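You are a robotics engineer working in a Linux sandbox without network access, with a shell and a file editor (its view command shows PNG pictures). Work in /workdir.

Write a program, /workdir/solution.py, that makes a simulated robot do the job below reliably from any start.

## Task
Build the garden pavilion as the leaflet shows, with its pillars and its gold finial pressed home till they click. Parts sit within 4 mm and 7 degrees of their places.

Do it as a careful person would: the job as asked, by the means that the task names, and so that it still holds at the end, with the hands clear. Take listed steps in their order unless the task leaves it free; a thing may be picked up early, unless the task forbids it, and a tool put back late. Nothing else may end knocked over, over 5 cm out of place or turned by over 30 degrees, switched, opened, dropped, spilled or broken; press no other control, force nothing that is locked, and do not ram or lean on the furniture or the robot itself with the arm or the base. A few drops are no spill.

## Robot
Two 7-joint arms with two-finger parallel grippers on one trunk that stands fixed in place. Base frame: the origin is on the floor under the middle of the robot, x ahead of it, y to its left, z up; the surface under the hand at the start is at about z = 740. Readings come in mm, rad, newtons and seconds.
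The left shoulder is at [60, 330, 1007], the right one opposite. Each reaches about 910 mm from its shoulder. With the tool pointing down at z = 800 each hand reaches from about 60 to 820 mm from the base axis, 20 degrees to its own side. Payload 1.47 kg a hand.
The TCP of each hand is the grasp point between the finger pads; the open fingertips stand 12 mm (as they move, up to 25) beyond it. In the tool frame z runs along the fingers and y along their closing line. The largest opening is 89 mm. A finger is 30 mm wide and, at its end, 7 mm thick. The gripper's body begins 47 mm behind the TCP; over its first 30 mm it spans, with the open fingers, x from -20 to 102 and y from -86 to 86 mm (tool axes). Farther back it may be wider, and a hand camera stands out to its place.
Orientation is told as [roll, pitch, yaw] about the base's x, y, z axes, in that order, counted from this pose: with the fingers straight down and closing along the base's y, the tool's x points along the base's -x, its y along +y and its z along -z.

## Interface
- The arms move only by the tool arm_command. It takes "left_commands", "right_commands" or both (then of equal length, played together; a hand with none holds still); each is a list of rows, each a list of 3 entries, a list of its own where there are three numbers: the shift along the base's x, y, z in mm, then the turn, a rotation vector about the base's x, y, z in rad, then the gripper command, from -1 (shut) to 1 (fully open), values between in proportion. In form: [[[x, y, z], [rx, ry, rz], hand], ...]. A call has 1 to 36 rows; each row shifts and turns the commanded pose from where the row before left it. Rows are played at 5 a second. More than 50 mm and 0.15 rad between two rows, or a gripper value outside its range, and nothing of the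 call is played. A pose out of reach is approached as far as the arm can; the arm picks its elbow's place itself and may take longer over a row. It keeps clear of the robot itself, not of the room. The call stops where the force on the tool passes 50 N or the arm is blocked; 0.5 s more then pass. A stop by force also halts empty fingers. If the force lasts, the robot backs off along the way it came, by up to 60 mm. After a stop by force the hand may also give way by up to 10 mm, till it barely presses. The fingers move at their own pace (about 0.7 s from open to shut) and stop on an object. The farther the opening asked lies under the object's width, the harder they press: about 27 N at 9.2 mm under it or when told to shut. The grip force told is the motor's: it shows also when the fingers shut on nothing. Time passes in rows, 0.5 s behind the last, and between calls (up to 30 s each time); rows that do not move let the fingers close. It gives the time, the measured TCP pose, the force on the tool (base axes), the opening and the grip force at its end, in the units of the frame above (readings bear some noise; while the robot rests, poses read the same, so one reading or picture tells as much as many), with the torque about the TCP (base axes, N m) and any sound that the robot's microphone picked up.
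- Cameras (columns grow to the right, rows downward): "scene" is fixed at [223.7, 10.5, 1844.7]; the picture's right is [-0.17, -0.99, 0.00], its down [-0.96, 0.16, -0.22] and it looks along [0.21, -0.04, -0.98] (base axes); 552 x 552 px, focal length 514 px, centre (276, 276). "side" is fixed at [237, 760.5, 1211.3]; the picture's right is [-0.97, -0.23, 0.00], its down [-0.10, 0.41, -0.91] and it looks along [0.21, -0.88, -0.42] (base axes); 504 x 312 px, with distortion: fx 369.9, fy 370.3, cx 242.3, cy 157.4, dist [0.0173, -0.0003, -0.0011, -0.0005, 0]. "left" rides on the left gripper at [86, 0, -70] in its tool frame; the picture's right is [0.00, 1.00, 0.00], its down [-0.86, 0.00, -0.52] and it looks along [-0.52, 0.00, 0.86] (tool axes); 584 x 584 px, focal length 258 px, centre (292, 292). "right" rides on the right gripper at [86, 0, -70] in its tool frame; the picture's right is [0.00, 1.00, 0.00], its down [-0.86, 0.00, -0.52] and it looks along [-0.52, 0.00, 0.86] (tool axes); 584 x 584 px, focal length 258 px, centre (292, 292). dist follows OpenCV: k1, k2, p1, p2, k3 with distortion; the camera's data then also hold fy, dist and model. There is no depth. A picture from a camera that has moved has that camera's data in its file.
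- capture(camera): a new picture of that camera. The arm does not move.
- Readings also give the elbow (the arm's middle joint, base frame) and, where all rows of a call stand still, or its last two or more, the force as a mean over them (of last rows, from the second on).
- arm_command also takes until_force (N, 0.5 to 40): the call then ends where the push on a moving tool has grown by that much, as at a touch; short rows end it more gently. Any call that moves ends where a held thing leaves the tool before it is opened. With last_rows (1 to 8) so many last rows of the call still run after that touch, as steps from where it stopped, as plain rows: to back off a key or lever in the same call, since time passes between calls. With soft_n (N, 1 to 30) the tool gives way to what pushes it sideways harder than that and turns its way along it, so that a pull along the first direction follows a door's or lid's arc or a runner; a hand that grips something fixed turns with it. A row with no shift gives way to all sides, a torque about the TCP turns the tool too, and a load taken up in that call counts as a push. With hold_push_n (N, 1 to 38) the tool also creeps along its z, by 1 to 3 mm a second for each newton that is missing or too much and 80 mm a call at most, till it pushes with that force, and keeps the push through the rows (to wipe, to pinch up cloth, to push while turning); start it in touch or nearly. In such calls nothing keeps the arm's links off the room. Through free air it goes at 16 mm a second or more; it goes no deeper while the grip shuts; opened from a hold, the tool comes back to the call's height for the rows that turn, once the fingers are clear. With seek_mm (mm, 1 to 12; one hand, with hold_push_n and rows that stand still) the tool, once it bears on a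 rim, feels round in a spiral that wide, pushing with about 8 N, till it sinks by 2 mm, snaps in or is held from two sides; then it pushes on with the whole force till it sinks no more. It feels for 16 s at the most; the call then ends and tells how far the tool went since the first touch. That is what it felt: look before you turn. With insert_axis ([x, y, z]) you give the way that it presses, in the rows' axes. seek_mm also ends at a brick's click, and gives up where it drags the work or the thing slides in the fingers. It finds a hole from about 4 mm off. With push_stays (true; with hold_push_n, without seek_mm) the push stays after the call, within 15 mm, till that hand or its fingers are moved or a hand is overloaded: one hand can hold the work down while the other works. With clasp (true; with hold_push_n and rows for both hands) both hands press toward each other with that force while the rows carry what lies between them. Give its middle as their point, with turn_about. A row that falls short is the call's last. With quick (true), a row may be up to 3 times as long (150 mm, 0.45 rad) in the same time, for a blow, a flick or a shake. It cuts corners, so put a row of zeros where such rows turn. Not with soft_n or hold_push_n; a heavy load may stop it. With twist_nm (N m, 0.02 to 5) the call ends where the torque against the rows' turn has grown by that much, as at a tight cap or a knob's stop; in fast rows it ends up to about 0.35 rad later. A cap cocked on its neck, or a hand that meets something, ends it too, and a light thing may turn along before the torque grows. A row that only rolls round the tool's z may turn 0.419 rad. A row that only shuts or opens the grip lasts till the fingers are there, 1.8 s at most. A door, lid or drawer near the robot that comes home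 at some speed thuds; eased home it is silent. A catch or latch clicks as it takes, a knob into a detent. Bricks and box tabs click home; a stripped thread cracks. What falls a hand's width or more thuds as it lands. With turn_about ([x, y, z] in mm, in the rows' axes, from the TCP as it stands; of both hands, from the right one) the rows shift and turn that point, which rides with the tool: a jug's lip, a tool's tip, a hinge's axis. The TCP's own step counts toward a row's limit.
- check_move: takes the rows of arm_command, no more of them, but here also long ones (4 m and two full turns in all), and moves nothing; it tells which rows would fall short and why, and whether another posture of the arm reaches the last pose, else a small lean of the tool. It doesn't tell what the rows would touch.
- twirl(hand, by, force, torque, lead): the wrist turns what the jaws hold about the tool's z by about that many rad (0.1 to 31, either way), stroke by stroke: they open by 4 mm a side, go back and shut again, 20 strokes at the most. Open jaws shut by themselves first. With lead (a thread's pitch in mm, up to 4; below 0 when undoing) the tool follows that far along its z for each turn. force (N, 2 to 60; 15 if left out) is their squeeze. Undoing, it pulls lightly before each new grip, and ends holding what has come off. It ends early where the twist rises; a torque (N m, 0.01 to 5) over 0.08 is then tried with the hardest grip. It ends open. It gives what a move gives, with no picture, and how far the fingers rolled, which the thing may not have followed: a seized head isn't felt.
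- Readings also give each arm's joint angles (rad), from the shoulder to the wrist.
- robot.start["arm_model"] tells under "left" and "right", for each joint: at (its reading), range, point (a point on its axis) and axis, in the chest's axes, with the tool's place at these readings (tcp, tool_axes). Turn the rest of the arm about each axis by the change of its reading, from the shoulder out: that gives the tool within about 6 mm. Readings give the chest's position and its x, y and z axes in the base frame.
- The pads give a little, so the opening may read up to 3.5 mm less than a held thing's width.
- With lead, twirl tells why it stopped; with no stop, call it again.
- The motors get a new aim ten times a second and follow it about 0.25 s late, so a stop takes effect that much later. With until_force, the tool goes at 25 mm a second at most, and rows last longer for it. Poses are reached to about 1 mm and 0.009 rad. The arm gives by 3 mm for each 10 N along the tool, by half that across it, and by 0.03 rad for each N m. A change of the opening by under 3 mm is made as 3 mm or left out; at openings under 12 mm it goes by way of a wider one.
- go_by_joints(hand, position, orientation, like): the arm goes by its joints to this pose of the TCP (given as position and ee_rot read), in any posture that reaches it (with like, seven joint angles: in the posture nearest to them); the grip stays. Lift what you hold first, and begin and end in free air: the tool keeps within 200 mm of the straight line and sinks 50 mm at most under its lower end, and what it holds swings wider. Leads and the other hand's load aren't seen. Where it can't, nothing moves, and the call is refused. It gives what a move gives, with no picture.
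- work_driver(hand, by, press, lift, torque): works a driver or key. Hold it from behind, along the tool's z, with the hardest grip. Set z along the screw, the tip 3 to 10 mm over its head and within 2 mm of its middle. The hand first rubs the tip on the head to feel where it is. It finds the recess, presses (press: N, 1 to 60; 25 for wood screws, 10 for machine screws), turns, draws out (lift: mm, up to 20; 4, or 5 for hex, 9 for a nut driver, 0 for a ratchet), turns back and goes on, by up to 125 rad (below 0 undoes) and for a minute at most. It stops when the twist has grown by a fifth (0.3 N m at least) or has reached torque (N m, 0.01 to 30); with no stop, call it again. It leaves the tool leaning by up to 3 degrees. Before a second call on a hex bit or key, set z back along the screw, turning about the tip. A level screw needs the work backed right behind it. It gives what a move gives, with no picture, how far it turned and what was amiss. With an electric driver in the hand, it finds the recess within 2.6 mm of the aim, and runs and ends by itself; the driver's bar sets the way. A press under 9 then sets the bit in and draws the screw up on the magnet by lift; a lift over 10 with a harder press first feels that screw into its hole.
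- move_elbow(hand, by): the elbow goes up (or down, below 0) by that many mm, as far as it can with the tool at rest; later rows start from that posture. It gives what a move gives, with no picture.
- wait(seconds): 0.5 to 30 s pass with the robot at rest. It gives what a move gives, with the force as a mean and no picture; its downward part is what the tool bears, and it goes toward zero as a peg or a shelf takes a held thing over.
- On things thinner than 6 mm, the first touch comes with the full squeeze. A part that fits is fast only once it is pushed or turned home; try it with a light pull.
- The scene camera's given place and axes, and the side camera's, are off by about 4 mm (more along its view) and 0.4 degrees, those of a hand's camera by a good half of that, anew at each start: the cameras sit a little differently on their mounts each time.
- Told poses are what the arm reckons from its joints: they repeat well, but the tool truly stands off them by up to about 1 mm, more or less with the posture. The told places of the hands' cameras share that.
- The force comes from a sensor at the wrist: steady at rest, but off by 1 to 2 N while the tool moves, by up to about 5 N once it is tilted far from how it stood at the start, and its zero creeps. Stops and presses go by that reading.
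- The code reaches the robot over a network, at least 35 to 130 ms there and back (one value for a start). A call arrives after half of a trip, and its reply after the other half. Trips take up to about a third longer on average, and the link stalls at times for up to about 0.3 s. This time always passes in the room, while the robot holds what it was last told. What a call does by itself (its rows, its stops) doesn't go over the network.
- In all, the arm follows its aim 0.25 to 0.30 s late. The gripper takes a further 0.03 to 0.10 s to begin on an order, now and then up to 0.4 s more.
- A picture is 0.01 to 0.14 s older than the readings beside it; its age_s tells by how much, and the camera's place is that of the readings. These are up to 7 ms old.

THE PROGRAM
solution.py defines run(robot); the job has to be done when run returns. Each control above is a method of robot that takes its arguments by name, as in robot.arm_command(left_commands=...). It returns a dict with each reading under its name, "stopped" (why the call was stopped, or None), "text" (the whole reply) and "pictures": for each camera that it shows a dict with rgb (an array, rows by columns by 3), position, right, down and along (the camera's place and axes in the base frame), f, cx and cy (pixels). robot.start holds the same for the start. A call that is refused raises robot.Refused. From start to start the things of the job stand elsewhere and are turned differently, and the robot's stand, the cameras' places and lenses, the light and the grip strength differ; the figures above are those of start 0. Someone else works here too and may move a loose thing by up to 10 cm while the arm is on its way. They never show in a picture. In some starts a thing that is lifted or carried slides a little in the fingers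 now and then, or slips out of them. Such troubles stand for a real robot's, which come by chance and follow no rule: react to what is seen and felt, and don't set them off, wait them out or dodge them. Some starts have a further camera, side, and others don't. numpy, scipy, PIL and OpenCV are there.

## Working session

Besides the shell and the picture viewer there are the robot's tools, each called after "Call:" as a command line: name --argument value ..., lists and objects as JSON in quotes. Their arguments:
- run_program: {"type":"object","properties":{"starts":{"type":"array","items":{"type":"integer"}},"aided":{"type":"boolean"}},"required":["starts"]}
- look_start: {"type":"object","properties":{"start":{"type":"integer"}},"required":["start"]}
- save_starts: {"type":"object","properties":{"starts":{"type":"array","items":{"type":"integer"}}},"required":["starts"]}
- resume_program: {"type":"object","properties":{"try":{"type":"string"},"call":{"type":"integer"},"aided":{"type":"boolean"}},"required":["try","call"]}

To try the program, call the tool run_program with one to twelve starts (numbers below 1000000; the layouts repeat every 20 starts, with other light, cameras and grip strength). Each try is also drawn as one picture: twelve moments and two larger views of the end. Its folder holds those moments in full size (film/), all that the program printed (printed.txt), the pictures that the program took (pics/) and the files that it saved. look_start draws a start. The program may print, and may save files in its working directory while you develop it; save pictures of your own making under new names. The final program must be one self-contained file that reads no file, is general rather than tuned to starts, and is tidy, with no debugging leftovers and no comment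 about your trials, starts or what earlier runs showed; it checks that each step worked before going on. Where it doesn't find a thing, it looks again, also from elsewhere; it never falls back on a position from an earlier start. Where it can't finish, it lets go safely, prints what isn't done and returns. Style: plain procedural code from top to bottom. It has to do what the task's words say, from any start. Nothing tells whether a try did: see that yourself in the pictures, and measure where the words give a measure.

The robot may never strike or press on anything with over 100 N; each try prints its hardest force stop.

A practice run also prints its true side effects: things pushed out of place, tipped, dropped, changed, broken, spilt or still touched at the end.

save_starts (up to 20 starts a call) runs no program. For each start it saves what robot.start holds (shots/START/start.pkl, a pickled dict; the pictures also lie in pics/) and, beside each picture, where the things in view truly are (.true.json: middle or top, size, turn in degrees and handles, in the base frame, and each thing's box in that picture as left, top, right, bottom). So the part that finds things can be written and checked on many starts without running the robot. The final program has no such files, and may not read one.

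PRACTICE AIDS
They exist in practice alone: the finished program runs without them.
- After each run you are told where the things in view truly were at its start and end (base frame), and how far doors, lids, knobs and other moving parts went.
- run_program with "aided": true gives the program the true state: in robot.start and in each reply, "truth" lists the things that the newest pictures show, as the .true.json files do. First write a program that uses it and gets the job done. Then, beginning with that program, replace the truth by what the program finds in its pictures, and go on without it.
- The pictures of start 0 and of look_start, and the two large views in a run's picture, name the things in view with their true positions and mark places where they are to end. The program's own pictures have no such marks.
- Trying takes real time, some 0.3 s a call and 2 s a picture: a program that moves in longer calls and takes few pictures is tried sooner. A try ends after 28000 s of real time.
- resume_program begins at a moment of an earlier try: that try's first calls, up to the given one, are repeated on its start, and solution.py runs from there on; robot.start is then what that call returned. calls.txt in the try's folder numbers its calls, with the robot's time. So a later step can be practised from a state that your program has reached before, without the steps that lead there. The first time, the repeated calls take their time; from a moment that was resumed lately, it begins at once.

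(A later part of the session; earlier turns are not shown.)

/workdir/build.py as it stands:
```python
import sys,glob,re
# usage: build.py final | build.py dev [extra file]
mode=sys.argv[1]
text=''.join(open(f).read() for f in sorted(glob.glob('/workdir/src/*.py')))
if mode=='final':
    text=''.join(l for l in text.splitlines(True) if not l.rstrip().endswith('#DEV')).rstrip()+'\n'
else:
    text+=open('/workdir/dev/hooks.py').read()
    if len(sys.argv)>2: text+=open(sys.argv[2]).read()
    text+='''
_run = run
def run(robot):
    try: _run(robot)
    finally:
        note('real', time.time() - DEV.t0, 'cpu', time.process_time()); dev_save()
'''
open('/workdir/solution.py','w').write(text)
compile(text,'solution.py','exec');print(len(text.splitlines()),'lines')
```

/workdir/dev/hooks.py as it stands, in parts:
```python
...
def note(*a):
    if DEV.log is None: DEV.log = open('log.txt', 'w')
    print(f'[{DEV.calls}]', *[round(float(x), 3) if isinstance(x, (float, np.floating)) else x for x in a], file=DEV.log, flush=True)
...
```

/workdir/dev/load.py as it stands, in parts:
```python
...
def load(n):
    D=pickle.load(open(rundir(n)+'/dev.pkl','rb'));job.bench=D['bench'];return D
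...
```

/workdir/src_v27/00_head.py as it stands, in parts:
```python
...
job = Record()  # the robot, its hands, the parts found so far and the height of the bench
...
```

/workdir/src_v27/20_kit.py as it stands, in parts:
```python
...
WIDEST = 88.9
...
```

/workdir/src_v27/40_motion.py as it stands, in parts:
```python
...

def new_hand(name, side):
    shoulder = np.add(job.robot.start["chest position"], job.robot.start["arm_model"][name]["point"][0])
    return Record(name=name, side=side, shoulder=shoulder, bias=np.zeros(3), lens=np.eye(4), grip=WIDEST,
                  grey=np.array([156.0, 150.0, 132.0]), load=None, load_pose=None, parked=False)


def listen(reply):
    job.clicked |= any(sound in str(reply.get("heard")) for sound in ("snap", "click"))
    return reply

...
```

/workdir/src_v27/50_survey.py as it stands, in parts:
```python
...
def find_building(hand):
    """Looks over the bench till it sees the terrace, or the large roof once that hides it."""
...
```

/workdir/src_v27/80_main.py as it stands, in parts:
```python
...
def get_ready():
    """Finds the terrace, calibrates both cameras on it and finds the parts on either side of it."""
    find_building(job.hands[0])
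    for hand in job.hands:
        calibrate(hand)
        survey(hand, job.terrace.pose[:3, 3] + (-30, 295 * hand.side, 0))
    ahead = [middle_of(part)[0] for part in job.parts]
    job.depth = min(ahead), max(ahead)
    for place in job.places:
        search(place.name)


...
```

Call:
save_starts --starts '[1080,1081,1082,1083,1084,1085,1086,1087,1088,1089,1090,1091,1092,1093,1094,1095,1096,1097,1098,1099]'

```text
shots/1080: start.pkl, pics/000_scene.true.json, pics/000_right.true.json, pics/000_left.true.json, pics/000_side.true.json
shots/1081: start.pkl, pics/000_scene.true.json, pics/000_right.true.json, pics/000_left.true.json, pics/000_side.true.json
shots/1082: start.pkl, pics/000_scene.true.json, pics/000_right.true.json, pics/000_left.true.json, pics/000_side.true.json
shots/1083: start.pkl, pics/000_scene.true.json, pics/000_right.true.json, pics/000_left.true.json, pics/000_side.true.json
shots/1084: start.pkl, pics/000_scene.true.json, pics/000_right.true.json, pics/000_left.true.json, pics/000_side.true.json
shots/1085: start.pkl, pics/000_scene.true.json, pics/000_right.true.json, pics/000_left.true.json, pics/000_side.true.json
shots/1086: start.pkl, pics/000_scene.true.json, pics/000_right.true.json, pics/000_left.true.json, pics/000_side.true.json
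shots/1087: start.pkl, pics/000_scene.true.json, pics/000_right.true.json, pics/000_left.true.json, pics/000_side.true.json
shots/1088: start.pkl, pics/000_scene.true.json, pics/000_right.true.json, pics/000_left.true.json, pics/000_side.true.json
shots/1089: start.pkl, pics/000_scene.true.json, pics/000_right.true.json, pics/000_left.true.json, pics/000_side.true.json
shots/1090: start.pkl, pics/000_scene.true.json, pics/000_right.true.json, pics/000_left.true.json, pics/000_side.true.json
shots/1091: start.pkl, pics/000_scene.true.json, pics/000_right.true.json, pics/000_left.true.json, pics/000_side.true.json
shots/1092: start.pkl, pics/000_scene.true.json, pics/000_right.true.json, pics/000_left.true.json, pics/000_side.true.json
shots/1093: start.pkl, pics/000_scene.true.json, pics/000_right.true.json, pics/000_left.true.json, pics/000_side.true.json
shots/1094: start.pkl, pics/000_scene.true.json, pics/000_right.true.json, pics/000_left.true.json, pics/000_side.true.json
shots/1095: start.pkl, pics/000_scene.true.json, pics/000_right.true.json, pics/000_left.true.json, pics/000_side.true.json
shots/1096: start.pkl, pics/000_scene.true.json, pics/000_right.true.json, pics/000_left.true.json, pics/000_side.true.json
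shots/1097: start.pkl, pics/000_scene.true.json, pics/000_right.true.json, pics/000_left.true.json, pics/000_side.true.json
shots/1098: start.pkl, pics/000_scene.true.json, pics/000_right.true.json, pics/000_left.true.json, pics/000_side.true.json
shots/1099: start.pkl, pics/000_scene.true.json, pics/000_right.true.json, pics/000_left.true.json, pics/000_side.true.json
```

Call:
save_starts --starts '[1100,1101,1102,1103,1104,1105,1106,1107,1108,1109,1110,1111,1112,1113,1114,1115,1116,1117,1118,1119]'

```text
shots/1100: start.pkl, pics/000_scene.true.json, pics/000_right.true.json, pics/000_left.true.json, pics/000_side.true.json
shots/1101: start.pkl, pics/000_scene.true.json, pics/000_right.true.json, pics/000_left.true.json, pics/000_side.true.json
shots/1102: start.pkl, pics/000_scene.true.json, pics/000_right.true.json, pics/000_left.true.json, pics/000_side.true.json
shots/1103: start.pkl, pics/000_scene.true.json, pics/000_right.true.json, pics/000_left.true.json, pics/000_side.true.json
shots/1104: start.pkl, pics/000_scene.true.json, pics/000_right.true.json, pics/000_left.true.json, pics/000_side.true.json
shots/1105: start.pkl, pics/000_scene.true.json, pics/000_right.true.json, pics/000_left.true.json, pics/000_side.true.json
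shots/1106: start.pkl, pics/000_scene.true.json, pics/000_right.true.json, pics/000_left.true.json, pics/000_side.true.json
shots/1107: start.pkl, pics/000_scene.true.json, pics/000_right.true.json, pics/000_left.true.json, pics/000_side.true.json
shots/1108: start.pkl, pics/000_scene.true.json, pics/000_right.true.json, pics/000_left.true.json, pics/000_side.true.json
shots/1109: start.pkl, pics/000_scene.true.json, pics/000_right.true.json, pics/000_left.true.json, pics/000_side.true.json
shots/1110: start.pkl, pics/000_scene.true.json, pics/000_right.true.json, pics/000_left.true.json, pics/000_side.true.json
shots/1111: start.pkl, pics/000_scene.true.json, pics/000_right.true.json, pics/000_left.true.json, pics/000_side.true.json
shots/1112: start.pkl, pics/000_scene.true.json, pics/000_right.true.json, pics/000_left.true.json, pics/000_side.true.json
shots/1113: start.pkl, pics/000_scene.true.json, pics/000_right.true.json, pics/000_left.true.json, pics/000_side.true.json
shots/1114: start.pkl, pics/000_scene.true.json, pics/000_right.true.json, pics/000_left.true.json, pics/000_side.true.json
shots/1115: start.pkl, pics/000_scene.true.json, pics/000_right.true.json, pics/000_left.true.json, pics/000_side.true.json
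shots/1116: start.pkl, pics/000_scene.true.json, pics/000_right.true.json, pics/000_left.true.json, pics/000_side.true.json
shots/1117: start.pkl, pics/000_scene.true.json, pics/000_right.true.json, pics/000_left.true.json, pics/000_side.true.json
shots/1118: start.pkl, pics/000_scene.true.json, pics/000_right.true.json, pics/000_left.true.json, pics/000_side.true.json
shots/1119: start.pkl, pics/000_scene.true.json, pics/000_right.true.json, pics/000_left.true.json, pics/000_side.true.json
```

```bash
cd /workdir && cat > /tmp/e.py <<'EOF'
from dev.ed import *
fn('40','new_hand','''
def new_hand(name, side):
    """Till its camera has seen the terrace, the gripper's housing at the picture's foot tells how it renders grey."""
    start = job.robot.start
    shoulder = np.add(start["chest position"], start["arm_model"][name]["point"][0])
    housing = np.asarray(start["pictures"][name]["rgb"])[-64:-14, 150:-150]
    return Record(name=name, side=side, shoulder=shoulder, bias=np.zeros(3), lens=np.eye(4), grip=WIDEST,
                  grey=1.55 * np.median(housing, axis=(0, 1)), load=None, load_pose=None, parked=False)
''')
sub('80','find_building(job.hands[0])','find_building(job.hands[job.setbacks % 2])')
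EOF
python3 -c "exec(open('/tmp/e.py').read())"
cat > dev/t_cams.py <<'EOF'
import glob,json,cv2,numpy as np,pickle
np.set_printoptions(suppress=True,precision=2,linewidth=160)
D={int(d.split('start')[1]):d for d in sorted(glob.glob('runs/0*_start*')) if 'resum' not in d and glob.glob(d+'/pics/000_right.png')}
D.update({int(d.split('/')[1]):d for d in glob.glob('shots/*') if int(d.split('/')[1]) not in D})
R=[]
for s,d in sorted(D.items()):
  for cam in ('right','left'):
    im=cv2.imread(f'{d}/pics/000_{cam}.png')[:,:,::-1];j=json.load(open(f'{d}/pics/000_{cam}.json'))
    p=im[520:570,150:430].astype('f');c=np.median(p,(0,1))+4
    g=im[...,1].astype('f');e=lambda sg:np.hypot(*np.gradient(cv2.GaussianBlur(g,(0,0),sg)))[340:510]
    grain=(p-cv2.GaussianBlur(p,(0,0),2))[5:-5,5:-5];grain=np.percentile(abs(grain),68)
    R.append((s,cam=='left',np.log(c[0]/c[1]),np.log(c[1]/c[2]),np.percentile(g[:480],80),np.percentile(e(.5),99)/np.percentile(e(2),99),grain,(im.max(2)>=254).mean(),j['f'],im.shape[0]))
R=np.array(R);print(len(D))
for col,n in enumerate('rg gb bright sharp grain clipped f size'.split(),2):
    o=np.argsort(R[:,col]);f=lambda I:' '.join(f"{int(R[i,0])}{'rl'[int(R[i,1])]}:{R[i,col]:.2f}" for i in I)
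    print(n,f(o[:4]),'|',np.percentile(R[:,col],[10,50,90]),'|',f(o[-4:]))
EOF
python3 dev/t_cams.py
```

```text
185
rg 1074r:-0.03 72l:-0.02 40l:-0.02 1075l:-0.02 | [0.03 0.07 0.1 ] | 4r:0.17 1084l:0.17 1111r:0.21 70r:0.33
gb 1032l:0.08 1006l:0.08 13l:0.09 48l:0.09 | [0.12 0.16 0.21] | 1057l:0.27 1003l:0.27 1054l:0.27 70r:0.31
bright 2l:100.00 38r:109.00 1056l:111.00 6l:111.00 | [123.  139.  154.1] | 5l:169.00 1026r:171.00 1097l:173.00 22l:184.00
sharp 1049r:1.76 25r:1.79 1050l:1.80 1022l:1.81 | [2.02 2.48 2.93] | 1109l:3.30 1094r:3.33 1083l:3.36 1009l:3.55
grain 1111r:0.62 1061r:0.63 1044r:0.63 1050r:0.63 | [0.7  1.18 2.1 ] | 12l:2.35 1100l:2.39 1051l:2.40 62r:2.42
clipped 0r:0.00 1119l:0.00 1r:0.00 1118l:0.00 | [0. 0. 0.] | 1006l:0.01 1097l:0.01 22l:0.05 70r:0.05
f 0r:258.20 0l:258.20 1r:258.20 1l:258.20 | [258.2 258.2 258.2] | 1118r:258.20 1118l:258.20 1119r:258.20 1119l:258.20
size 0r:584.00 0l:584.00 1r:584.00 1l:584.00 | [584. 584. 584.] | 1118r:584.00 1118l:584.00 1119r:584.00 1119l:584.00
```

```bash
cd /workdir && diff -r src_v27 src; python3 build.py dev
```

```text
diff -r src_v27/40_motion.py src/40_motion.py
10c10,13
<     shoulder = np.add(job.robot.start["chest position"], job.robot.start["arm_model"][name]["point"][0])
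---
>     """Till its camera has seen the terrace, the gripper's housing at the picture's foot tells how it renders grey."""
>     start = job.robot.start
>     shoulder = np.add(start["chest position"], start["arm_model"][name]["point"][0])
>     housing = np.asarray(start["pictures"][name]["rgb"])[-64:-14, 150:-150]
12c15
<                   grey=np.array([156.0, 150.0, 132.0]), load=None, load_pose=None, parked=False)
---
>                   grey=1.55 * np.median(housing, axis=(0, 1)), load=None, load_pose=None, parked=False)
diff -r src_v27/80_main.py src/80_main.py
17c17
<     find_building(job.hands[0])
---
>     find_building(job.hands[job.setbacks % 2])
1716 lines
```

Call:
run_program --starts '[70,1111,1084,1049,1050,1097,1056,1054]'

```text
start 70: the program ran to its end; ended at 1051 s after 691 calls; force stops 0; side effects: none; picture: runs/034_start70/film.png
truly, at the start (base frame, mm): stone terrace middle [369.0, -116.0, 755.0], turned -176.0 degrees; tiny round table middle [291.0, 43.0, 760.0], turned -89.0 degrees; gold capital middle [295.0, 270.0, 752.0], turned -104.0 degrees; gold capital middle [290.0, 201.0, 752.0], turned -89.0 degrees; gold capital middle [290.0, 149.0, 752.0], turned -89.0 degrees; gold capital middle [291.0, 97.0, 752.0], turned -89.0 degrees; lattice railing middle [407.0, 263.0, 763.0], turned 1.0 degrees; lattice railing middle [408.0, 225.0, 763.0], turned 1.0 degrees; lattice railing middle [408.0, 187.0, 763.0], turned 1.0 degrees; blue beam middle [408.0, 149.0, 751.0], turned 1.0 degrees; blue beam middle [409.0, 73.0, 751.0], turned 1.0 degrees; green beam middle [409.0, 111.0, 751.0], turned 1.0 degrees; green beam middle [409.0, 35.0, 751.0], turned 1.0 degrees; large roof middle [462.0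, -460.0, 778.0], turned -88.0 degrees; window storey middle [310.0, -488.0, 761.0], turned -88.0 degrees; small roof middle [316.0, -345.0, 776.0], turned -88.0 degrees
truly, at the end (base frame, mm): stone terrace middle [369.0, -116.0, 755.0], turned -176.0 degrees; tiny round table middle [369.0, -128.0, 778.0], turned -96.0 degrees; gold capital middle [322.0, -181.0, 855.0], turned -144.0 degrees; gold capital middle [423.0, -175.0, 855.0], turned -116.0 degrees; gold capital middle [317.0, -82.0, 855.0], turned -102.0 degrees; gold capital middle [417.0, -75.0, 855.0], turned -102.0 degrees; lattice railing middle [372.0, -178.0, 781.0], turned 4.0 degrees; lattice railing middle [419.0, -125.0, 781.0], turned -86.0 degrees; lattice railing middle [320.0, -131.0, 781.0], turned -86.0 degrees; blue beam middle [420.0, -125.0, 866.0], turned -86.0 degrees; blue beam middle [320.0, -131.0, 866.0], turned -86.0 degrees; green beam middle [373.0, -178.0, 877.0], turned 4.0 degrees; green beam middle [367.0, -78.0, 877.0], turned 4.0 degrees; large roof middle [370.0, -128.0, 896.0], turned -86.0 degrees; window storey middle [370.0, -128.0, 928.0], turned -86.0 degrees; small roof middle [370.0, -127.0, 964.0], turned -86.0 degrees
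The pavilion is built.

start 1111: the program ran to its end; ended at 1086 s after 731 calls; force stops 0; side effects: none; picture: runs/034_start1111/film.png
truly, at the start (base frame, mm): stone terrace middle [474.0, -36.0, 755.0], turned 178.0 degrees; tiny round table middle [376.0, 156.0, 760.0], turned -91.0 degrees; gold capital middle [380.0, 366.0, 752.0], turned -91.0 degrees; gold capital middle [379.0, 314.0, 752.0], turned -91.0 degrees; gold capital middle [378.0, 262.0, 752.0], turned -91.0 degrees; gold capital middle [377.0, 210.0, 752.0], turned -91.0 degrees; lattice railing middle [498.0, 373.0, 763.0], turned -1.0 degrees; lattice railing middle [498.0, 335.0, 763.0], turned -1.0 degrees; lattice railing middle [497.0, 297.0, 763.0], turned -1.0 degrees; blue beam middle [496.0, 259.0, 751.0], turned -1.0 degrees; blue beam middle [495.0, 183.0, 751.0], turned -1.0 degrees; green beam middle [495.0, 221.0, 751.0], turned -1.0 degrees; green beam middle [494.0, 145.0, 751.0], turned -1.0 degrees; large roof middle [566.0, -357.0, 778.0], turned -86.0 degrees; window storey middle [406.0, -414.0, 761.0], turned -71.0 degrees; small roof middle [416.0, -247.0, 776.0], turned -86.0 degrees
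truly, at the end (base frame, mm): stone terrace middle [474.0, -36.0, 755.0], turned 178.0 degrees; tiny round table middle [474.0, -49.0, 778.0], turned -105.0 degrees; gold capital middle [423.0, -97.0, 855.0], turned -154.0 degrees; gold capital middle [426.0, 3.0, 855.0], turned -123.0 degrees; gold capital middle [523.0, -100.0, 855.0], turned -108.0 degrees; gold capital middle [526.0, 0.0, 855.0], turned -98.0 degrees; lattice railing middle [424.0, -47.0, 781.0], turned -92.0 degrees; lattice railing middle [524.0, -50.0, 781.0], turned -91.0 degrees; lattice railing middle [472.0, -99.0, 781.0], turned -1.0 degrees; blue beam middle [524.0, -49.0, 866.0], turned -92.0 degrees; blue beam middle [424.0, -47.0, 866.0], turned -91.0 degrees; green beam middle [473.0, -99.0, 877.0], turned -2.0 degrees; green beam middle [476.0, 2.0, 877.0], turned -2.0 degrees; large roof middle [475.0, -49.0, 896.0], turned -91.0 degrees; window storey middle [474.0, -49.0, 928.0], turned -92.0 degrees; small roof middle [474.0, -48.0, 964.0], turned -92.0 degrees
The pavilion is built.

start 1084: the program ran to its end; ended at 1163 s after 750 calls; force stops 0; side effects: none; picture: runs/034_start1084/film.png
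truly, at the start (base frame, mm): stone terrace middle [512.0, -26.0, 755.0], turned -99.0 degrees; tiny round table middle [397.0, 150.0, 760.0], turned -90.0 degrees; gold capital middle [394.0, 429.0, 746.0], turned 100.0 degrees; gold capital middle [397.0, 308.0, 752.0], turned -90.0 degrees; gold capital middle [397.0, 256.0, 752.0], turned -90.0 degrees; gold capital middle [397.0, 204.0, 752.0], turned -90.0 degrees; lattice railing middle [515.0, 369.0, 763.0], turned 0.0 degrees; lattice railing middle [515.0, 331.0, 763.0], turned 0.0 degrees; lattice railing middle [515.0, 293.0, 763.0], turned 0.0 degrees; blue beam middle [515.0, 255.0, 751.0], turned 0.0 degrees; blue beam middle [515.0, 179.0, 751.0], turned 0.0 degrees; green beam middle [515.0, 217.0, 751.0], turned 0.0 degrees; green beam middle [515.0, 141.0, 751.0], turned 0.0 degrees; large roof middle [615.0, -375.0, 778.0], turned 10.0 degrees; window storey middle [464.0, -356.0, 761.0], turned 25.0 degrees; small roof middle [431.0, -228.0, 776.0], turned -90.0 degrees
truly, at the end (base frame, mm): stone terrace middle [512.0, -26.0, 755.0], turned -99.0 degrees; tiny round table middle [524.0, -27.0, 778.0], turned -104.0 degrees; gold capital middle [582.0, 14.0, 855.0], turned 76.0 degrees; gold capital middle [483.0, 29.0, 855.0], turned -131.0 degrees; gold capital middle [467.0, -69.0, 855.0], turned -107.0 degrees; gold capital middle [566.0, -85.0, 855.0], turned -138.0 degrees; lattice railing middle [533.0, 21.0, 781.0], turned -9.0 degrees; lattice railing middle [574.0, -36.0, 781.0], turned -99.0 degrees; lattice railing middle [517.0, -77.0, 781.0], turned -9.0 degrees; blue beam middle [532.0, 22.0, 866.0], turned -9.0 degrees; blue beam middle [517.0, -77.0, 866.0], turned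 -9.0 degrees; green beam middle [574.0, -36.0, 877.0], turned -99.0 degrees; green beam middle [475.0, -20.0, 877.0], turned -99.0 degrees; large roof middle [525.0, -28.0, 896.0], turned -9.0 degrees; window storey middle [525.0, -28.0, 928.0], turned -9.0 degrees; small roof middle [525.0, -28.0, 964.0], turned -99.0 degrees
The pavilion is built.

start 1049: the program ran to its end; ended at 1149 s after 748 calls; force stops 0; side effects: none; picture: runs/034_start1049/film.png
truly, at the start (base frame, mm): stone terrace middle [469.0, -74.0, 755.0], turned -88.0 degrees; tiny round table middle [297.0, 100.0, 760.0], turned -90.0 degrees; gold capital middle [337.0, 452.0, 746.0], turned -149.0 degrees; gold capital middle [297.0, 258.0, 752.0], turned -90.0 degrees; gold capital middle [297.0, 206.0, 752.0], turned -90.0 degrees; gold capital middle [297.0, 154.0, 752.0], turned -90.0 degrees; lattice railing middle [415.0, 319.0, 763.0], turned 0.0 degrees; lattice railing middle [415.0, 281.0, 763.0], turned 0.0 degrees; lattice railing middle [415.0, 243.0, 763.0], turned 0.0 degrees; blue beam middle [415.0, 205.0, 751.0], turned 0.0 degrees; blue beam middle [415.0, 129.0, 751.0], turned 0.0 degrees; green beam middle [415.0, 167.0, 751.0], turned 0.0 degrees; green beam middle [415.0, 91.0, 751.0], turned 0.0 degrees; large roof middle [520.0, -412.0, 778.0], turned -92.0 degrees; window storey middle [317.0, -432.0, 761.0], turned 135.0 degrees; small roof middle [331.0, -278.0, 776.0], turned -90.0 degrees
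truly, at the end (base frame, mm): stone terrace middle [469.0, -74.0, 755.0], turned -88.0 degrees; tiny round table middle [482.0, -74.0, 778.0], turned -93.0 degrees; gold capital middle [530.0, -23.0, 855.0], turned 162.0 degrees; gold capital middle [430.0, -25.0, 855.0], turned -124.0 degrees; gold capital middle [533.0, -122.0, 855.0], turned -166.0 degrees; gold capital middle [433.0, -125.0, 855.0], turned -126.0 degrees; lattice railing middle [482.0, -124.0, 781.0], turned 2.0 degrees; lattice railing middle [532.0, -73.0, 781.0], turned -88.0 degrees; lattice railing middle [480.0, -24.0, 781.0], turned 2.0 degrees; blue beam middle [483.0, -124.0, 866.0], turned 2.0 degrees; blue beam middle [480.0, -24.0, 866.0], turned 2.0 degrees; green beam middle [532.0, -72.0, 877.0], turned -88.0 degrees; green beam middle [432.0, -75.0, 877.0], turned -88.0 degrees; large roof middle [481.0, -74.0, 896.0], turned -89.0 degrees; window storey middle [481.0, -75.0, 928.0], turned -178.0 degrees; small roof middle [481.0, -75.0, 964.0], turned -88.0 degrees
The pavilion is built.

start 1050: the program ran to its end; ended at 1312 s after 856 calls; force stops 0; side effects: none; picture: runs/034_start1050/film.png
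truly, at the start (base frame, mm): stone terrace middle [369.0, -116.0, 755.0], turned -176.0 degrees; tiny round table middle [291.0, 43.0, 760.0], turned -89.0 degrees; gold capital middle [295.0, 270.0, 752.0], turned -104.0 degrees; gold capital middle [290.0, 201.0, 752.0], turned -89.0 degrees; gold capital middle [290.0, 149.0, 752.0], turned -89.0 degrees; gold capital middle [291.0, 97.0, 752.0], turned -89.0 degrees; lattice railing middle [407.0, 263.0, 763.0], turned 1.0 degrees; lattice railing middle [408.0, 225.0, 763.0], turned 1.0 degrees; lattice railing middle [408.0, 187.0, 763.0], turned 1.0 degrees; blue beam middle [408.0, 149.0, 751.0], turned 1.0 degrees; blue beam middle [409.0, 73.0, 751.0], turned 1.0 degrees; green beam middle [409.0, 111.0, 751.0], turned 1.0 degrees; green beam middle [409.0, 35.0, 751.0], turned 1.0 degrees; large roof middle [462.0, -460.0, 778.0], turned -88.0 degrees; window storey middle [310.0, -488.0, 761.0], turned -88.0 degrees; small roof middle [316.0, -345.0, 776.0], turned -88.0 degrees
truly, at the end (base frame, mm): stone terrace middle [368.0, -116.0, 755.0], turned -177.0 degrees; tiny round table middle [369.0, -128.0, 778.0], turned -100.0 degrees; gold capital middle [322.0, -181.0, 855.0], turned -143.0 degrees; gold capital middle [416.0, -74.0, 855.0], turned -124.0 degrees; gold capital middle [422.0, -175.0, 855.0], turned -154.0 degrees; gold capital middle [317.0, -80.0, 855.0], turned -134.0 degrees; lattice railing middle [372.0, -177.0, 781.0], turned 3.0 degrees; lattice railing middle [319.0, -132.0, 781.0], turned 93.0 degrees; lattice railing middle [419.0, -124.0, 781.0], turned 93.0 degrees; blue beam middle [419.0, -125.0, 866.0], turned 93.0 degrees; blue beam middle [320.0, -131.0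, 866.0], turned 93.0 degrees; green beam middle [372.0, -178.0, 877.0], turned 3.0 degrees; green beam middle [366.0, -77.0, 877.0], turned 4.0 degrees; large roof middle [370.0, -128.0, 896.0], turned -87.0 degrees; window storey middle [370.0, -128.0, 928.0], turned -87.0 degrees; small roof middle [370.0, -128.0, 964.0], turned -87.0 degrees
Setback: the railing does not sit in its place
Setback: the fingers met something on their way to the capital
Setback: the fingers met something on their way to the capital
Setback: the fingers met something on their way to the capital
Setback: the fingers cannot get at the capital
The pavilion is built.

start 1097: the program ran to its end; ended at 1106 s after 713 calls; force stops 0; side effects: none; picture: runs/034_start1097/film.png
truly, at the start (base frame, mm): stone terrace middle [437.0, -26.0, 755.0], turned 166.0 degrees; tiny round table middle [347.0, 150.0, 760.0], turned -90.0 degrees; gold capital middle [495.0, 486.0, 746.0], turned -80.0 degrees; gold capital middle [347.0, 308.0, 752.0], turned -90.0 degrees; gold capital middle [347.0, 256.0, 752.0], turned -90.0 degrees; gold capital middle [347.0, 204.0, 752.0], turned -90.0 degrees; lattice railing middle [465.0, 369.0, 763.0], turned 0.0 degrees; lattice railing middle [465.0, 331.0, 763.0], turned 0.0 degrees; lattice railing middle [465.0, 293.0, 763.0], turned 0.0 degrees; blue beam middle [465.0, 255.0, 751.0], turned 0.0 degrees; blue beam middle [465.0, 179.0, 751.0], turned 0.0 degrees; green beam middle [465.0, 217.0, 751.0], turned 0.0 degrees; green beam middle [465.0, 141.0, 751.0], turned 0.0 degrees; large roof middle [523.0, -348.0, 778.0], turned -90.0 degrees; window storey middle [368.0, -395.0, 761.0], turned 22.0 degrees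; small roof middle [381.0, -228.0, 776.0], turned -90.0 degrees
truly, at the end (base frame, mm): stone terrace middle [437.0, -26.0, 755.0], turned 166.0 degrees; tiny round table middle [434.0, -38.0, 778.0], turned -106.0 degrees; gold capital middle [495.0, -2.0, 855.0], turned -170.0 degrees; gold capital middle [398.0, 22.0, 855.0], turned -175.0 degrees; gold capital middle [373.0, -74.0, 855.0], turned -113.0 degrees; gold capital middle [470.0, -99.0, 855.0], turned -113.0 degrees; lattice railing middle [423.0, -87.0, 781.0], turned -14.0 degrees; lattice railing middle [483.0, -51.0, 781.0], turned -104.0 degrees; lattice railing middle [386.0, -26.0, 781.0], turned -104.0 degrees; blue beam middle [483.0, -51.0, 866.0], turned -104.0 degrees; blue beam middle [386.0, -26.0, 866.0], turned -104.0 degrees; green beam middle [422.0, -87.0, 877.0], turned -14.0 degrees; green beam middle [446.0, 10.0, 877.0], turned -14.0 degrees; large roof middle [434.0, -39.0, 896.0], turned -14.0 degrees; small roof middle [435.0, -39.0, 964.0], turned -14.0 degrees; red pillar middle [398.0, 23.0, 817.0], turned -139.0 degrees
The pavilion is built.

start 1056: the program ran to its end; ended at 1189 s after 770 calls; force stops 0; side effects: none; picture: runs/034_start1056/film.png
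truly, at the start (base frame, mm): stone terrace middle [469.0, -117.0, 755.0], turned -78.0 degrees; tiny round table middle [335.0, 49.0, 760.0], turned -89.0 degrees; gold capital middle [369.0, 376.0, 746.0], turned -16.0 degrees; gold capital middle [333.0, 207.0, 752.0], turned -89.0 degrees; gold capital middle [333.0, 155.0, 752.0], turned -89.0 degrees; gold capital middle [334.0, 103.0, 752.0], turned -89.0 degrees; lattice railing middle [450.0, 269.0, 763.0], turned 1.0 degrees; lattice railing middle [450.0, 231.0, 763.0], turned 1.0 degrees; lattice railing middle [451.0, 193.0, 763.0], turned 1.0 degrees; blue beam middle [451.0, 155.0, 751.0], turned 1.0 degrees; blue beam middle [452.0, 79.0, 751.0], turned 1.0 degrees; green beam middle [452.0, 117.0, 751.0], turned 1.0 degrees; green beam middle [453.0, 41.0, 751.0], turned 1.0 degrees; large roof middle [561.0, -451.0, 778.0], turned -5.0 degrees; window storey middle [372.0, -479.0, 761.0], turned -90.0 degrees; small roof middle [383.0, -337.0, 776.0], turned -90.0 degrees
truly, at the end (base frame, mm): stone terrace middle [469.0, -117.0, 755.0], turned -78.0 degrees; tiny round table middle [481.0, -115.0, 778.0], turned -99.0 degrees; gold capital middle [442.0, -174.0, 855.0], turned -101.0 degrees; gold capital middle [421.0, -76.0, 855.0], turned -136.0 degrees; gold capital middle [519.0, -55.0, 855.0], turned -146.0 degrees; gold capital middle [540.0, -153.0, 855.0], turned -158.0 degrees; lattice railing middle [529.0, -104.0, 781.0], turned -78.0 degrees; lattice railing middle [470.0, -66.0, 781.0], turned 12.0 degrees; lattice railing middle [491.0, -163.0, 781.0], turned 12.0 degrees; blue beam middle [470.0, -66.0, 866.0], turned 12.0 degrees; blue beam middle [491.0, -164.0,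 866.0], turned 12.0 degrees; green beam middle [432.0, -125.0, 877.0], turned 102.0 degrees; green beam middle [529.0, -104.0, 877.0], turned 102.0 degrees; large roof middle [481.0, -114.0, 896.0], turned 12.0 degrees; window storey middle [481.0, -114.0, 928.0], turned -78.0 degrees; small roof middle [481.0, -114.0, 964.0], turned -78.0 degrees
The pavilion is built.

start 1054: the program ran to its end; ended at 1101 s after 738 calls; force stops 0; side effects: none; picture: runs/034_start1054/film.png
truly, at the start (base frame, mm): stone terrace middle [526.0, 37.0, 755.0], turned -80.0 degrees; tiny round table middle [341.0, 208.0, 760.0], turned -92.0 degrees; gold capital middle [384.0, 416.0, 752.0], turned -116.0 degrees; gold capital middle [348.0, 365.0, 752.0], turned -92.0 degrees; gold capital middle [346.0, 314.0, 752.0], turned -92.0 degrees; gold capital middle [344.0, 262.0, 752.0], turned -92.0 degrees; lattice railing middle [468.0, 422.0, 763.0], turned -2.0 degrees; lattice railing middle [467.0, 384.0, 763.0], turned -2.0 degrees; lattice railing middle [465.0, 346.0, 763.0], turned -2.0 degrees; blue beam middle [464.0, 308.0, 751.0], turned -2.0 degrees; blue beam middle [461.0, 232.0, 751.0], turned -2.0 degrees; green beam middle [462.0, 270.0, 751.0], turned -2.0 degrees; green beam middle [459.0, 194.0, 751.0], turned -2.0 degrees; large roof middle [510.0, -297.0, 778.0], turned -91.0 degrees; window storey middle [370.0, -291.0, 761.0], turned 7.0 degrees; small roof middle [370.0, -174.0, 776.0], turned -91.0 degrees
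truly, at the end (base frame, mm): stone terrace middle [526.0, 37.0, 755.0], turned -80.0 degrees; tiny round table middle [538.0, 40.0, 778.0], turned -91.0 degrees; gold capital middle [480.0, 79.0, 855.0], turned -150.0 degrees; gold capital middle [596.0, -1.0, 855.0], turned -121.0 degrees; gold capital middle [498.0, -19.0, 855.0], turned -143.0 degrees; gold capital middle [578.0, 97.0, 855.0], turned -85.0 degrees; lattice railing middle [529.0, 89.0, 781.0], turned 10.0 degrees; lattice railing middle [546.0, -10.0, 781.0], turned 11.0 degrees; lattice railing middle [587.0, 48.0, 781.0], turned -80.0 degrees; blue beam middle [547.0, -10.0, 866.0], turned 10.0 degrees; blue beam middle [528.0, 88.0, 866.0], turned 10.0 degrees; green beam middle [587.0, 49.0, 877.0], turned -80.0 degrees; green beam middle [489.0, 30.0, 877.0], turned -80.0 degrees; large roof middle [538.0, 39.0, 896.0], turned -80.0 degrees; window storey middle [537.0, 39.0, 928.0], turned 11.0 degrees; small roof middle [537.0, 39.0, 964.0], turned -79.0 degrees
The pavilion is built.
```

```bash
cd /workdir && python3 build.py final; grep -n "TROUBLE\|NOTE\|=====\|check railing\|gone" runs/034_start1050/log.txt | sed -n '6,36p' | cut -c1-150; ./odd 34 | tail -20 | cut -c1-150
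```

```text
1632 lines
364:[259] ===== railing left 1.335 
404:[289] check railing 0.498 1.0 [-0.26  0.38 -0.14] 0.13
405:[289] TROUBLE the railing does not sit in its place
417:[304] NOTE inspect 0.793 [ 0.02 -0.39 -0.86] [-0.01 -0.08  0.34]
419:[304] check railing 0.909 0.792 [-0.33  0.31 -0.09] 0.155
420:[304] check railing 0.349 0.156 [-0.93  1.09 -0.77] 0.326
421:[304] check railing 0.37 0.182 [2.68 0.91 0.2 ] 0.439
422:[304] ===== railing right 1.513 
461:[333] check railing 0.803 1.0 [ 0.39  0.07 -0.64] 0.391
462:[333] ===== railing right 1.499 
502:[363] check railing 0.691 1.0 [-0.26 -1.3  -0.68] 0.711
503:[363] ===== capital right 0.175 
544:[390] ===== capital right 0.16 
585:[417] ===== capital right 0.165 
622:[443] ===== capital right 0.161 
632:[452] NOTE bump -0.266 [-0.2 -1.4  2.8] [0.01 0.08 0.03] [ 0.97 -0.24 -0.  ] 2.854
634:[453] TROUBLE the fingers met something on their way to the capital
642:[464] NOTE inspect 0.773 [-0.12 -0.15  0.23] [ 0.02 -0.03  0.21]
651:[464] ===== capital right 1.511 
662:[474] NOTE bump 0.067 [0.1 0.2 2. ] [-0.04 -0.02 -0.01] [-0.25 -0.97 -0.  ] 5.986
664:[475] TROUBLE the fingers met something on their way to the capital
673:[487] NOTE inspect 0.761 [-0.07 -0.06 -0.11] [ 0.02 -0.03 -0.05]
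682:[487] ===== capital right 8.654 
693:[497] NOTE bump -0.097 [-0.3 -0.3  2.1] [ 0.04 -0.03  0.  ] [-0.24 -0.97 -0.01] 5.219
695:[498] TROUBLE the fingers met something on their way to the capital
703:[509] NOTE inspect 0.786 [-0.06  0.18  0.05] [-0.01 -0.02 -0.12]
721:[522] TROUBLE the fingers cannot get at the capital
730:[534] NOTE inspect 0.83 [ 0.08 -0.13  0.13] [-0.01 -0.04  0.02]
748:[546] found capital 0.803 [294.78 268.16 746.07] 1 NOTE
749:[546] ===== capital left 0.579 
833:[602] NOTE inspect 0.794 [-0.28 -1.09 -1.36] [-0.01 -0.03  0.47]
-- 1050
[259] railing left 1.335  | [277] [0.57 0.09 2.64 -0.01 -0.12 0.1] SLID | h17.0 | h0.1 | [289] TROUBLE the railing does not sit in its place | 
[443] capital right 0.161  | [452] NOTE bump -0.266 [-0.2 -1.4 2.8] [0.01 0.08 0.03] [0.97 -0.24 -0.] 2.854 | [453] TROUBLE the fingers met something 
[464] capital right 1.511  | [474] NOTE bump 0.067 [0.1 0.2 2.] [-0.04 -0.02 -0.01] [-0.25 -0.97 -0.] 5.986 | [475] TROUBLE the fingers met something 
[487] capital right 8.654  | [497] NOTE bump -0.097 [-0.3 -0.3 2.1] [0.04 -0.03 0.] [-0.24 -0.97 -0.01] 5.219 | [498] TROUBLE the fingers met somethin
[546] capital left 0.579  | [551] REFUSED it found no way there; nothing moved | h31.8 | [-0.2 0.2]h0.3 | 
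[726] large roof right 0.136  | [742] [0.22 -0.01 5.08 0.03 -0.15 -0.04] SLID | h-0.6 | 
-- 1054
[350] capital left 0.14  | [353] REFUSED it found no way there; nothing moved | h0.3 | 
[401] capital left 0.155  | [404] REFUSED it found no way there; nothing moved | h0.3 | 
[426] capital left 0.175  | [429] REFUSED it found no way there; nothing moved | h-0.8 | 
-- 1056
-- 1084
[620] window storey right 0.361  | [639] [-0.17 -0.22 6.4 -0.01 0.4 0.04] SLID | h-0.3 | 
-- 1097
[357] capital left 0.152  | [360] REFUSED it found no way there; nothing moved | h-0.0 | 
-- 1111
-- 70
[358] capital left 0.17  | [361] REFUSED it found no way there; nothing moved | h0.8 | 
[414] capital left 0.176  | [418] REFUSED it found no way there; nothing moved | h0.0 | 
```

```bash
cd /workdir && L=runs/034_start1050/log.txt; grep "calibrated\|found capital" $L | cut -c1-150; sed -n '622,700p;749,765p' $L | grep "pick look" | cut -c1-120;  sed -n '629,631p;659,661p' $L | cut -c1-130; grep "building\|^.* check" $L | awk '{print $3}' | grep -v '[a-z]' | sort -n | head -5 | tr '\n' ' '; grep " check " $L | awk '{printf "%s %s %s %s| ", $3,$4,$5,$6}'
```

```text
[26] calibrated right [-0.79 -0.1  -0.69] [ 1.77 -1.11  1.56] [-1.   -0.1  -1.54] [0.86 0.96 0.9  0.93 0.84 0.95] 0.266
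[26] calibrated right [0.02 0.08 0.  ] [ 0.33 -0.09 -0.04] [-0.    0.    0.02] [0.86 0.96 0.9  0.93 0.84 0.95] 0.262
[52] calibrated left [ 0.18  0.39 -1.08] [2.06 2.75 3.  ] [-0.55  0.09  1.7 ] [0.81 0.77 0.78 0.79 0.72 0.82] 0.31
[52] calibrated left [-0.09  0.09  0.03] [0.41 0.31 0.15] [-0.    0.01 -0.  ] [0.82 0.76 0.78 0.79 0.72 0.83] 0.302
[62] found capital 0.797 [289.97  97.21 746.27] 0 
[62] found capital 0.823 [289.68 149.26 746.13] 0 
[62] found capital 0.82 [289.28 201.37 746.13] 0 
[62] found capital 0.865 [294.74 270.19 746.24] 0 
[546] found capital 0.803 [294.78 268.16 746.07] 1 NOTE
[447] pick look capital 1.0 0.671 [292.12 267.9  744.95] [-2.63 -2.35 -1.28] 0.05
[449] pick look capital 0.924 0.94 [293.46 267.36 744.27] [ 1.34 -0.55 -0.69] 0.112
[469] pick look capital 1.0 0.898 [292.19 266.79 744.01] [-1.25 -0.57 -0.25] 0.019
[471] pick look capital 0.921 1.0 [292.39 266.81 741.07] [ 0.2   0.02 -2.94] 0.49
[492] pick look capital 1.0 0.89 [293.02 267.38 743.39] [0.56 0.59 2.32] 0.121
[494] pick look capital 0.936 1.0 [293.32 266.19 742.01] [ 0.3  -1.18 -1.38] 0.367
[550] pick look capital 0.912 0.632 [294.78 268.48 745.98] [-0.01  0.22 -0.09] 0.118
[553] pick look capital 0.66 0.96 [294.78 268.5  746.06] [0.   0.02 0.08] 0.14
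[450]     . r 5 {'until_force': 4} t 702.1 [292.9 267.9 794.4] err [-0.5  0.5  0.4] [ 3. -7.  1.] F [-0.9  0.2  0.1] w 30.7 j [ 1.
[451]     . r 7 {'until_force': 4} t 704.3 [293.8 266.9 774.3] err [ 0.4 -0.5  2.9] [5. 2. 1.] F [-0.7 -0.1  0.3] w 30.7 j [ 1.2  
[452]     . r 2  t 705.3 [294.  267.  774.2] err [0.2 0.1 1.9] [1. 2. 2.] F [-0.9 -1.5  3.1] w 30.7 j [ 1.2  0.8  0.   1.4 -0.   0
[472]     . r 5 {'until_force': 4} t 732.1 [292.1 267.2 793.5] err [-0.4  0.4  0.1] [-0. -0. -2.] F [-0.3  0.2 -0.3] w 30.4 j [ 1.
[473]     . r 8 {'until_force': 4} t 734.3 [293.2 266.8 774.2] err [ 0.7 -0.   6. ] [ 2. -0. -1.] F [-1.3 -0.2  0.8] w 30.4 j [ 1.
[474]     . r 2  t 735.3 [293.8 268.1 774.2] err [0.6 1.3 2. ] [ 2. -0. -0.] F [-1.2  0.   2.8] w 30.4 j [ 1.2  0.8 -0.   1.4  0. 
0.6 0.629 0.637 0.646 0.647 table 0.825 0.96 [| railing 0.498 1.0 [-0.26| railing 0.909 0.792 [-0.33| railing 0.349 0.156 [-0.93| railing 0.37 0.182 [2.68| railing 0.803 1.0 [| railing 0.691 1.0 [-0.26| capital 0.891 0.777 [0.45| capital 0.945 0.897 [-0.07| capital 0.897 0.887 [0.09| capital 0.336 0.017 [-0.32| capital 0.349 0.012 [| capital 0.323 0.013 [-0.24| capital 0.38 0.018 [0.48| capital 0.854 0.63 [| blue beam 0.295 0.003| blue beam 0.171 0.0| blue beam 0.974 0.951| blue beam 0.883 0.954| green beam 0.935 0.942| green beam 0.931 0.955| large roof 0.19 0.024| large roof 0.81 0.973| window storey 0.894 1.0| small roof 0.948 0.903| 
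```

```bash
cd /workdir && grep -c "DEV\|note(\|dev_" solution.py; awk 'length>120' solution.py; python3 -c "import solution"; md5sum solution.py; cp solution.py final_035.py; cp -r src src_v35
```

```text
0
1acf5bc800f4b9bcc1b52499ad735486  solution.py
```

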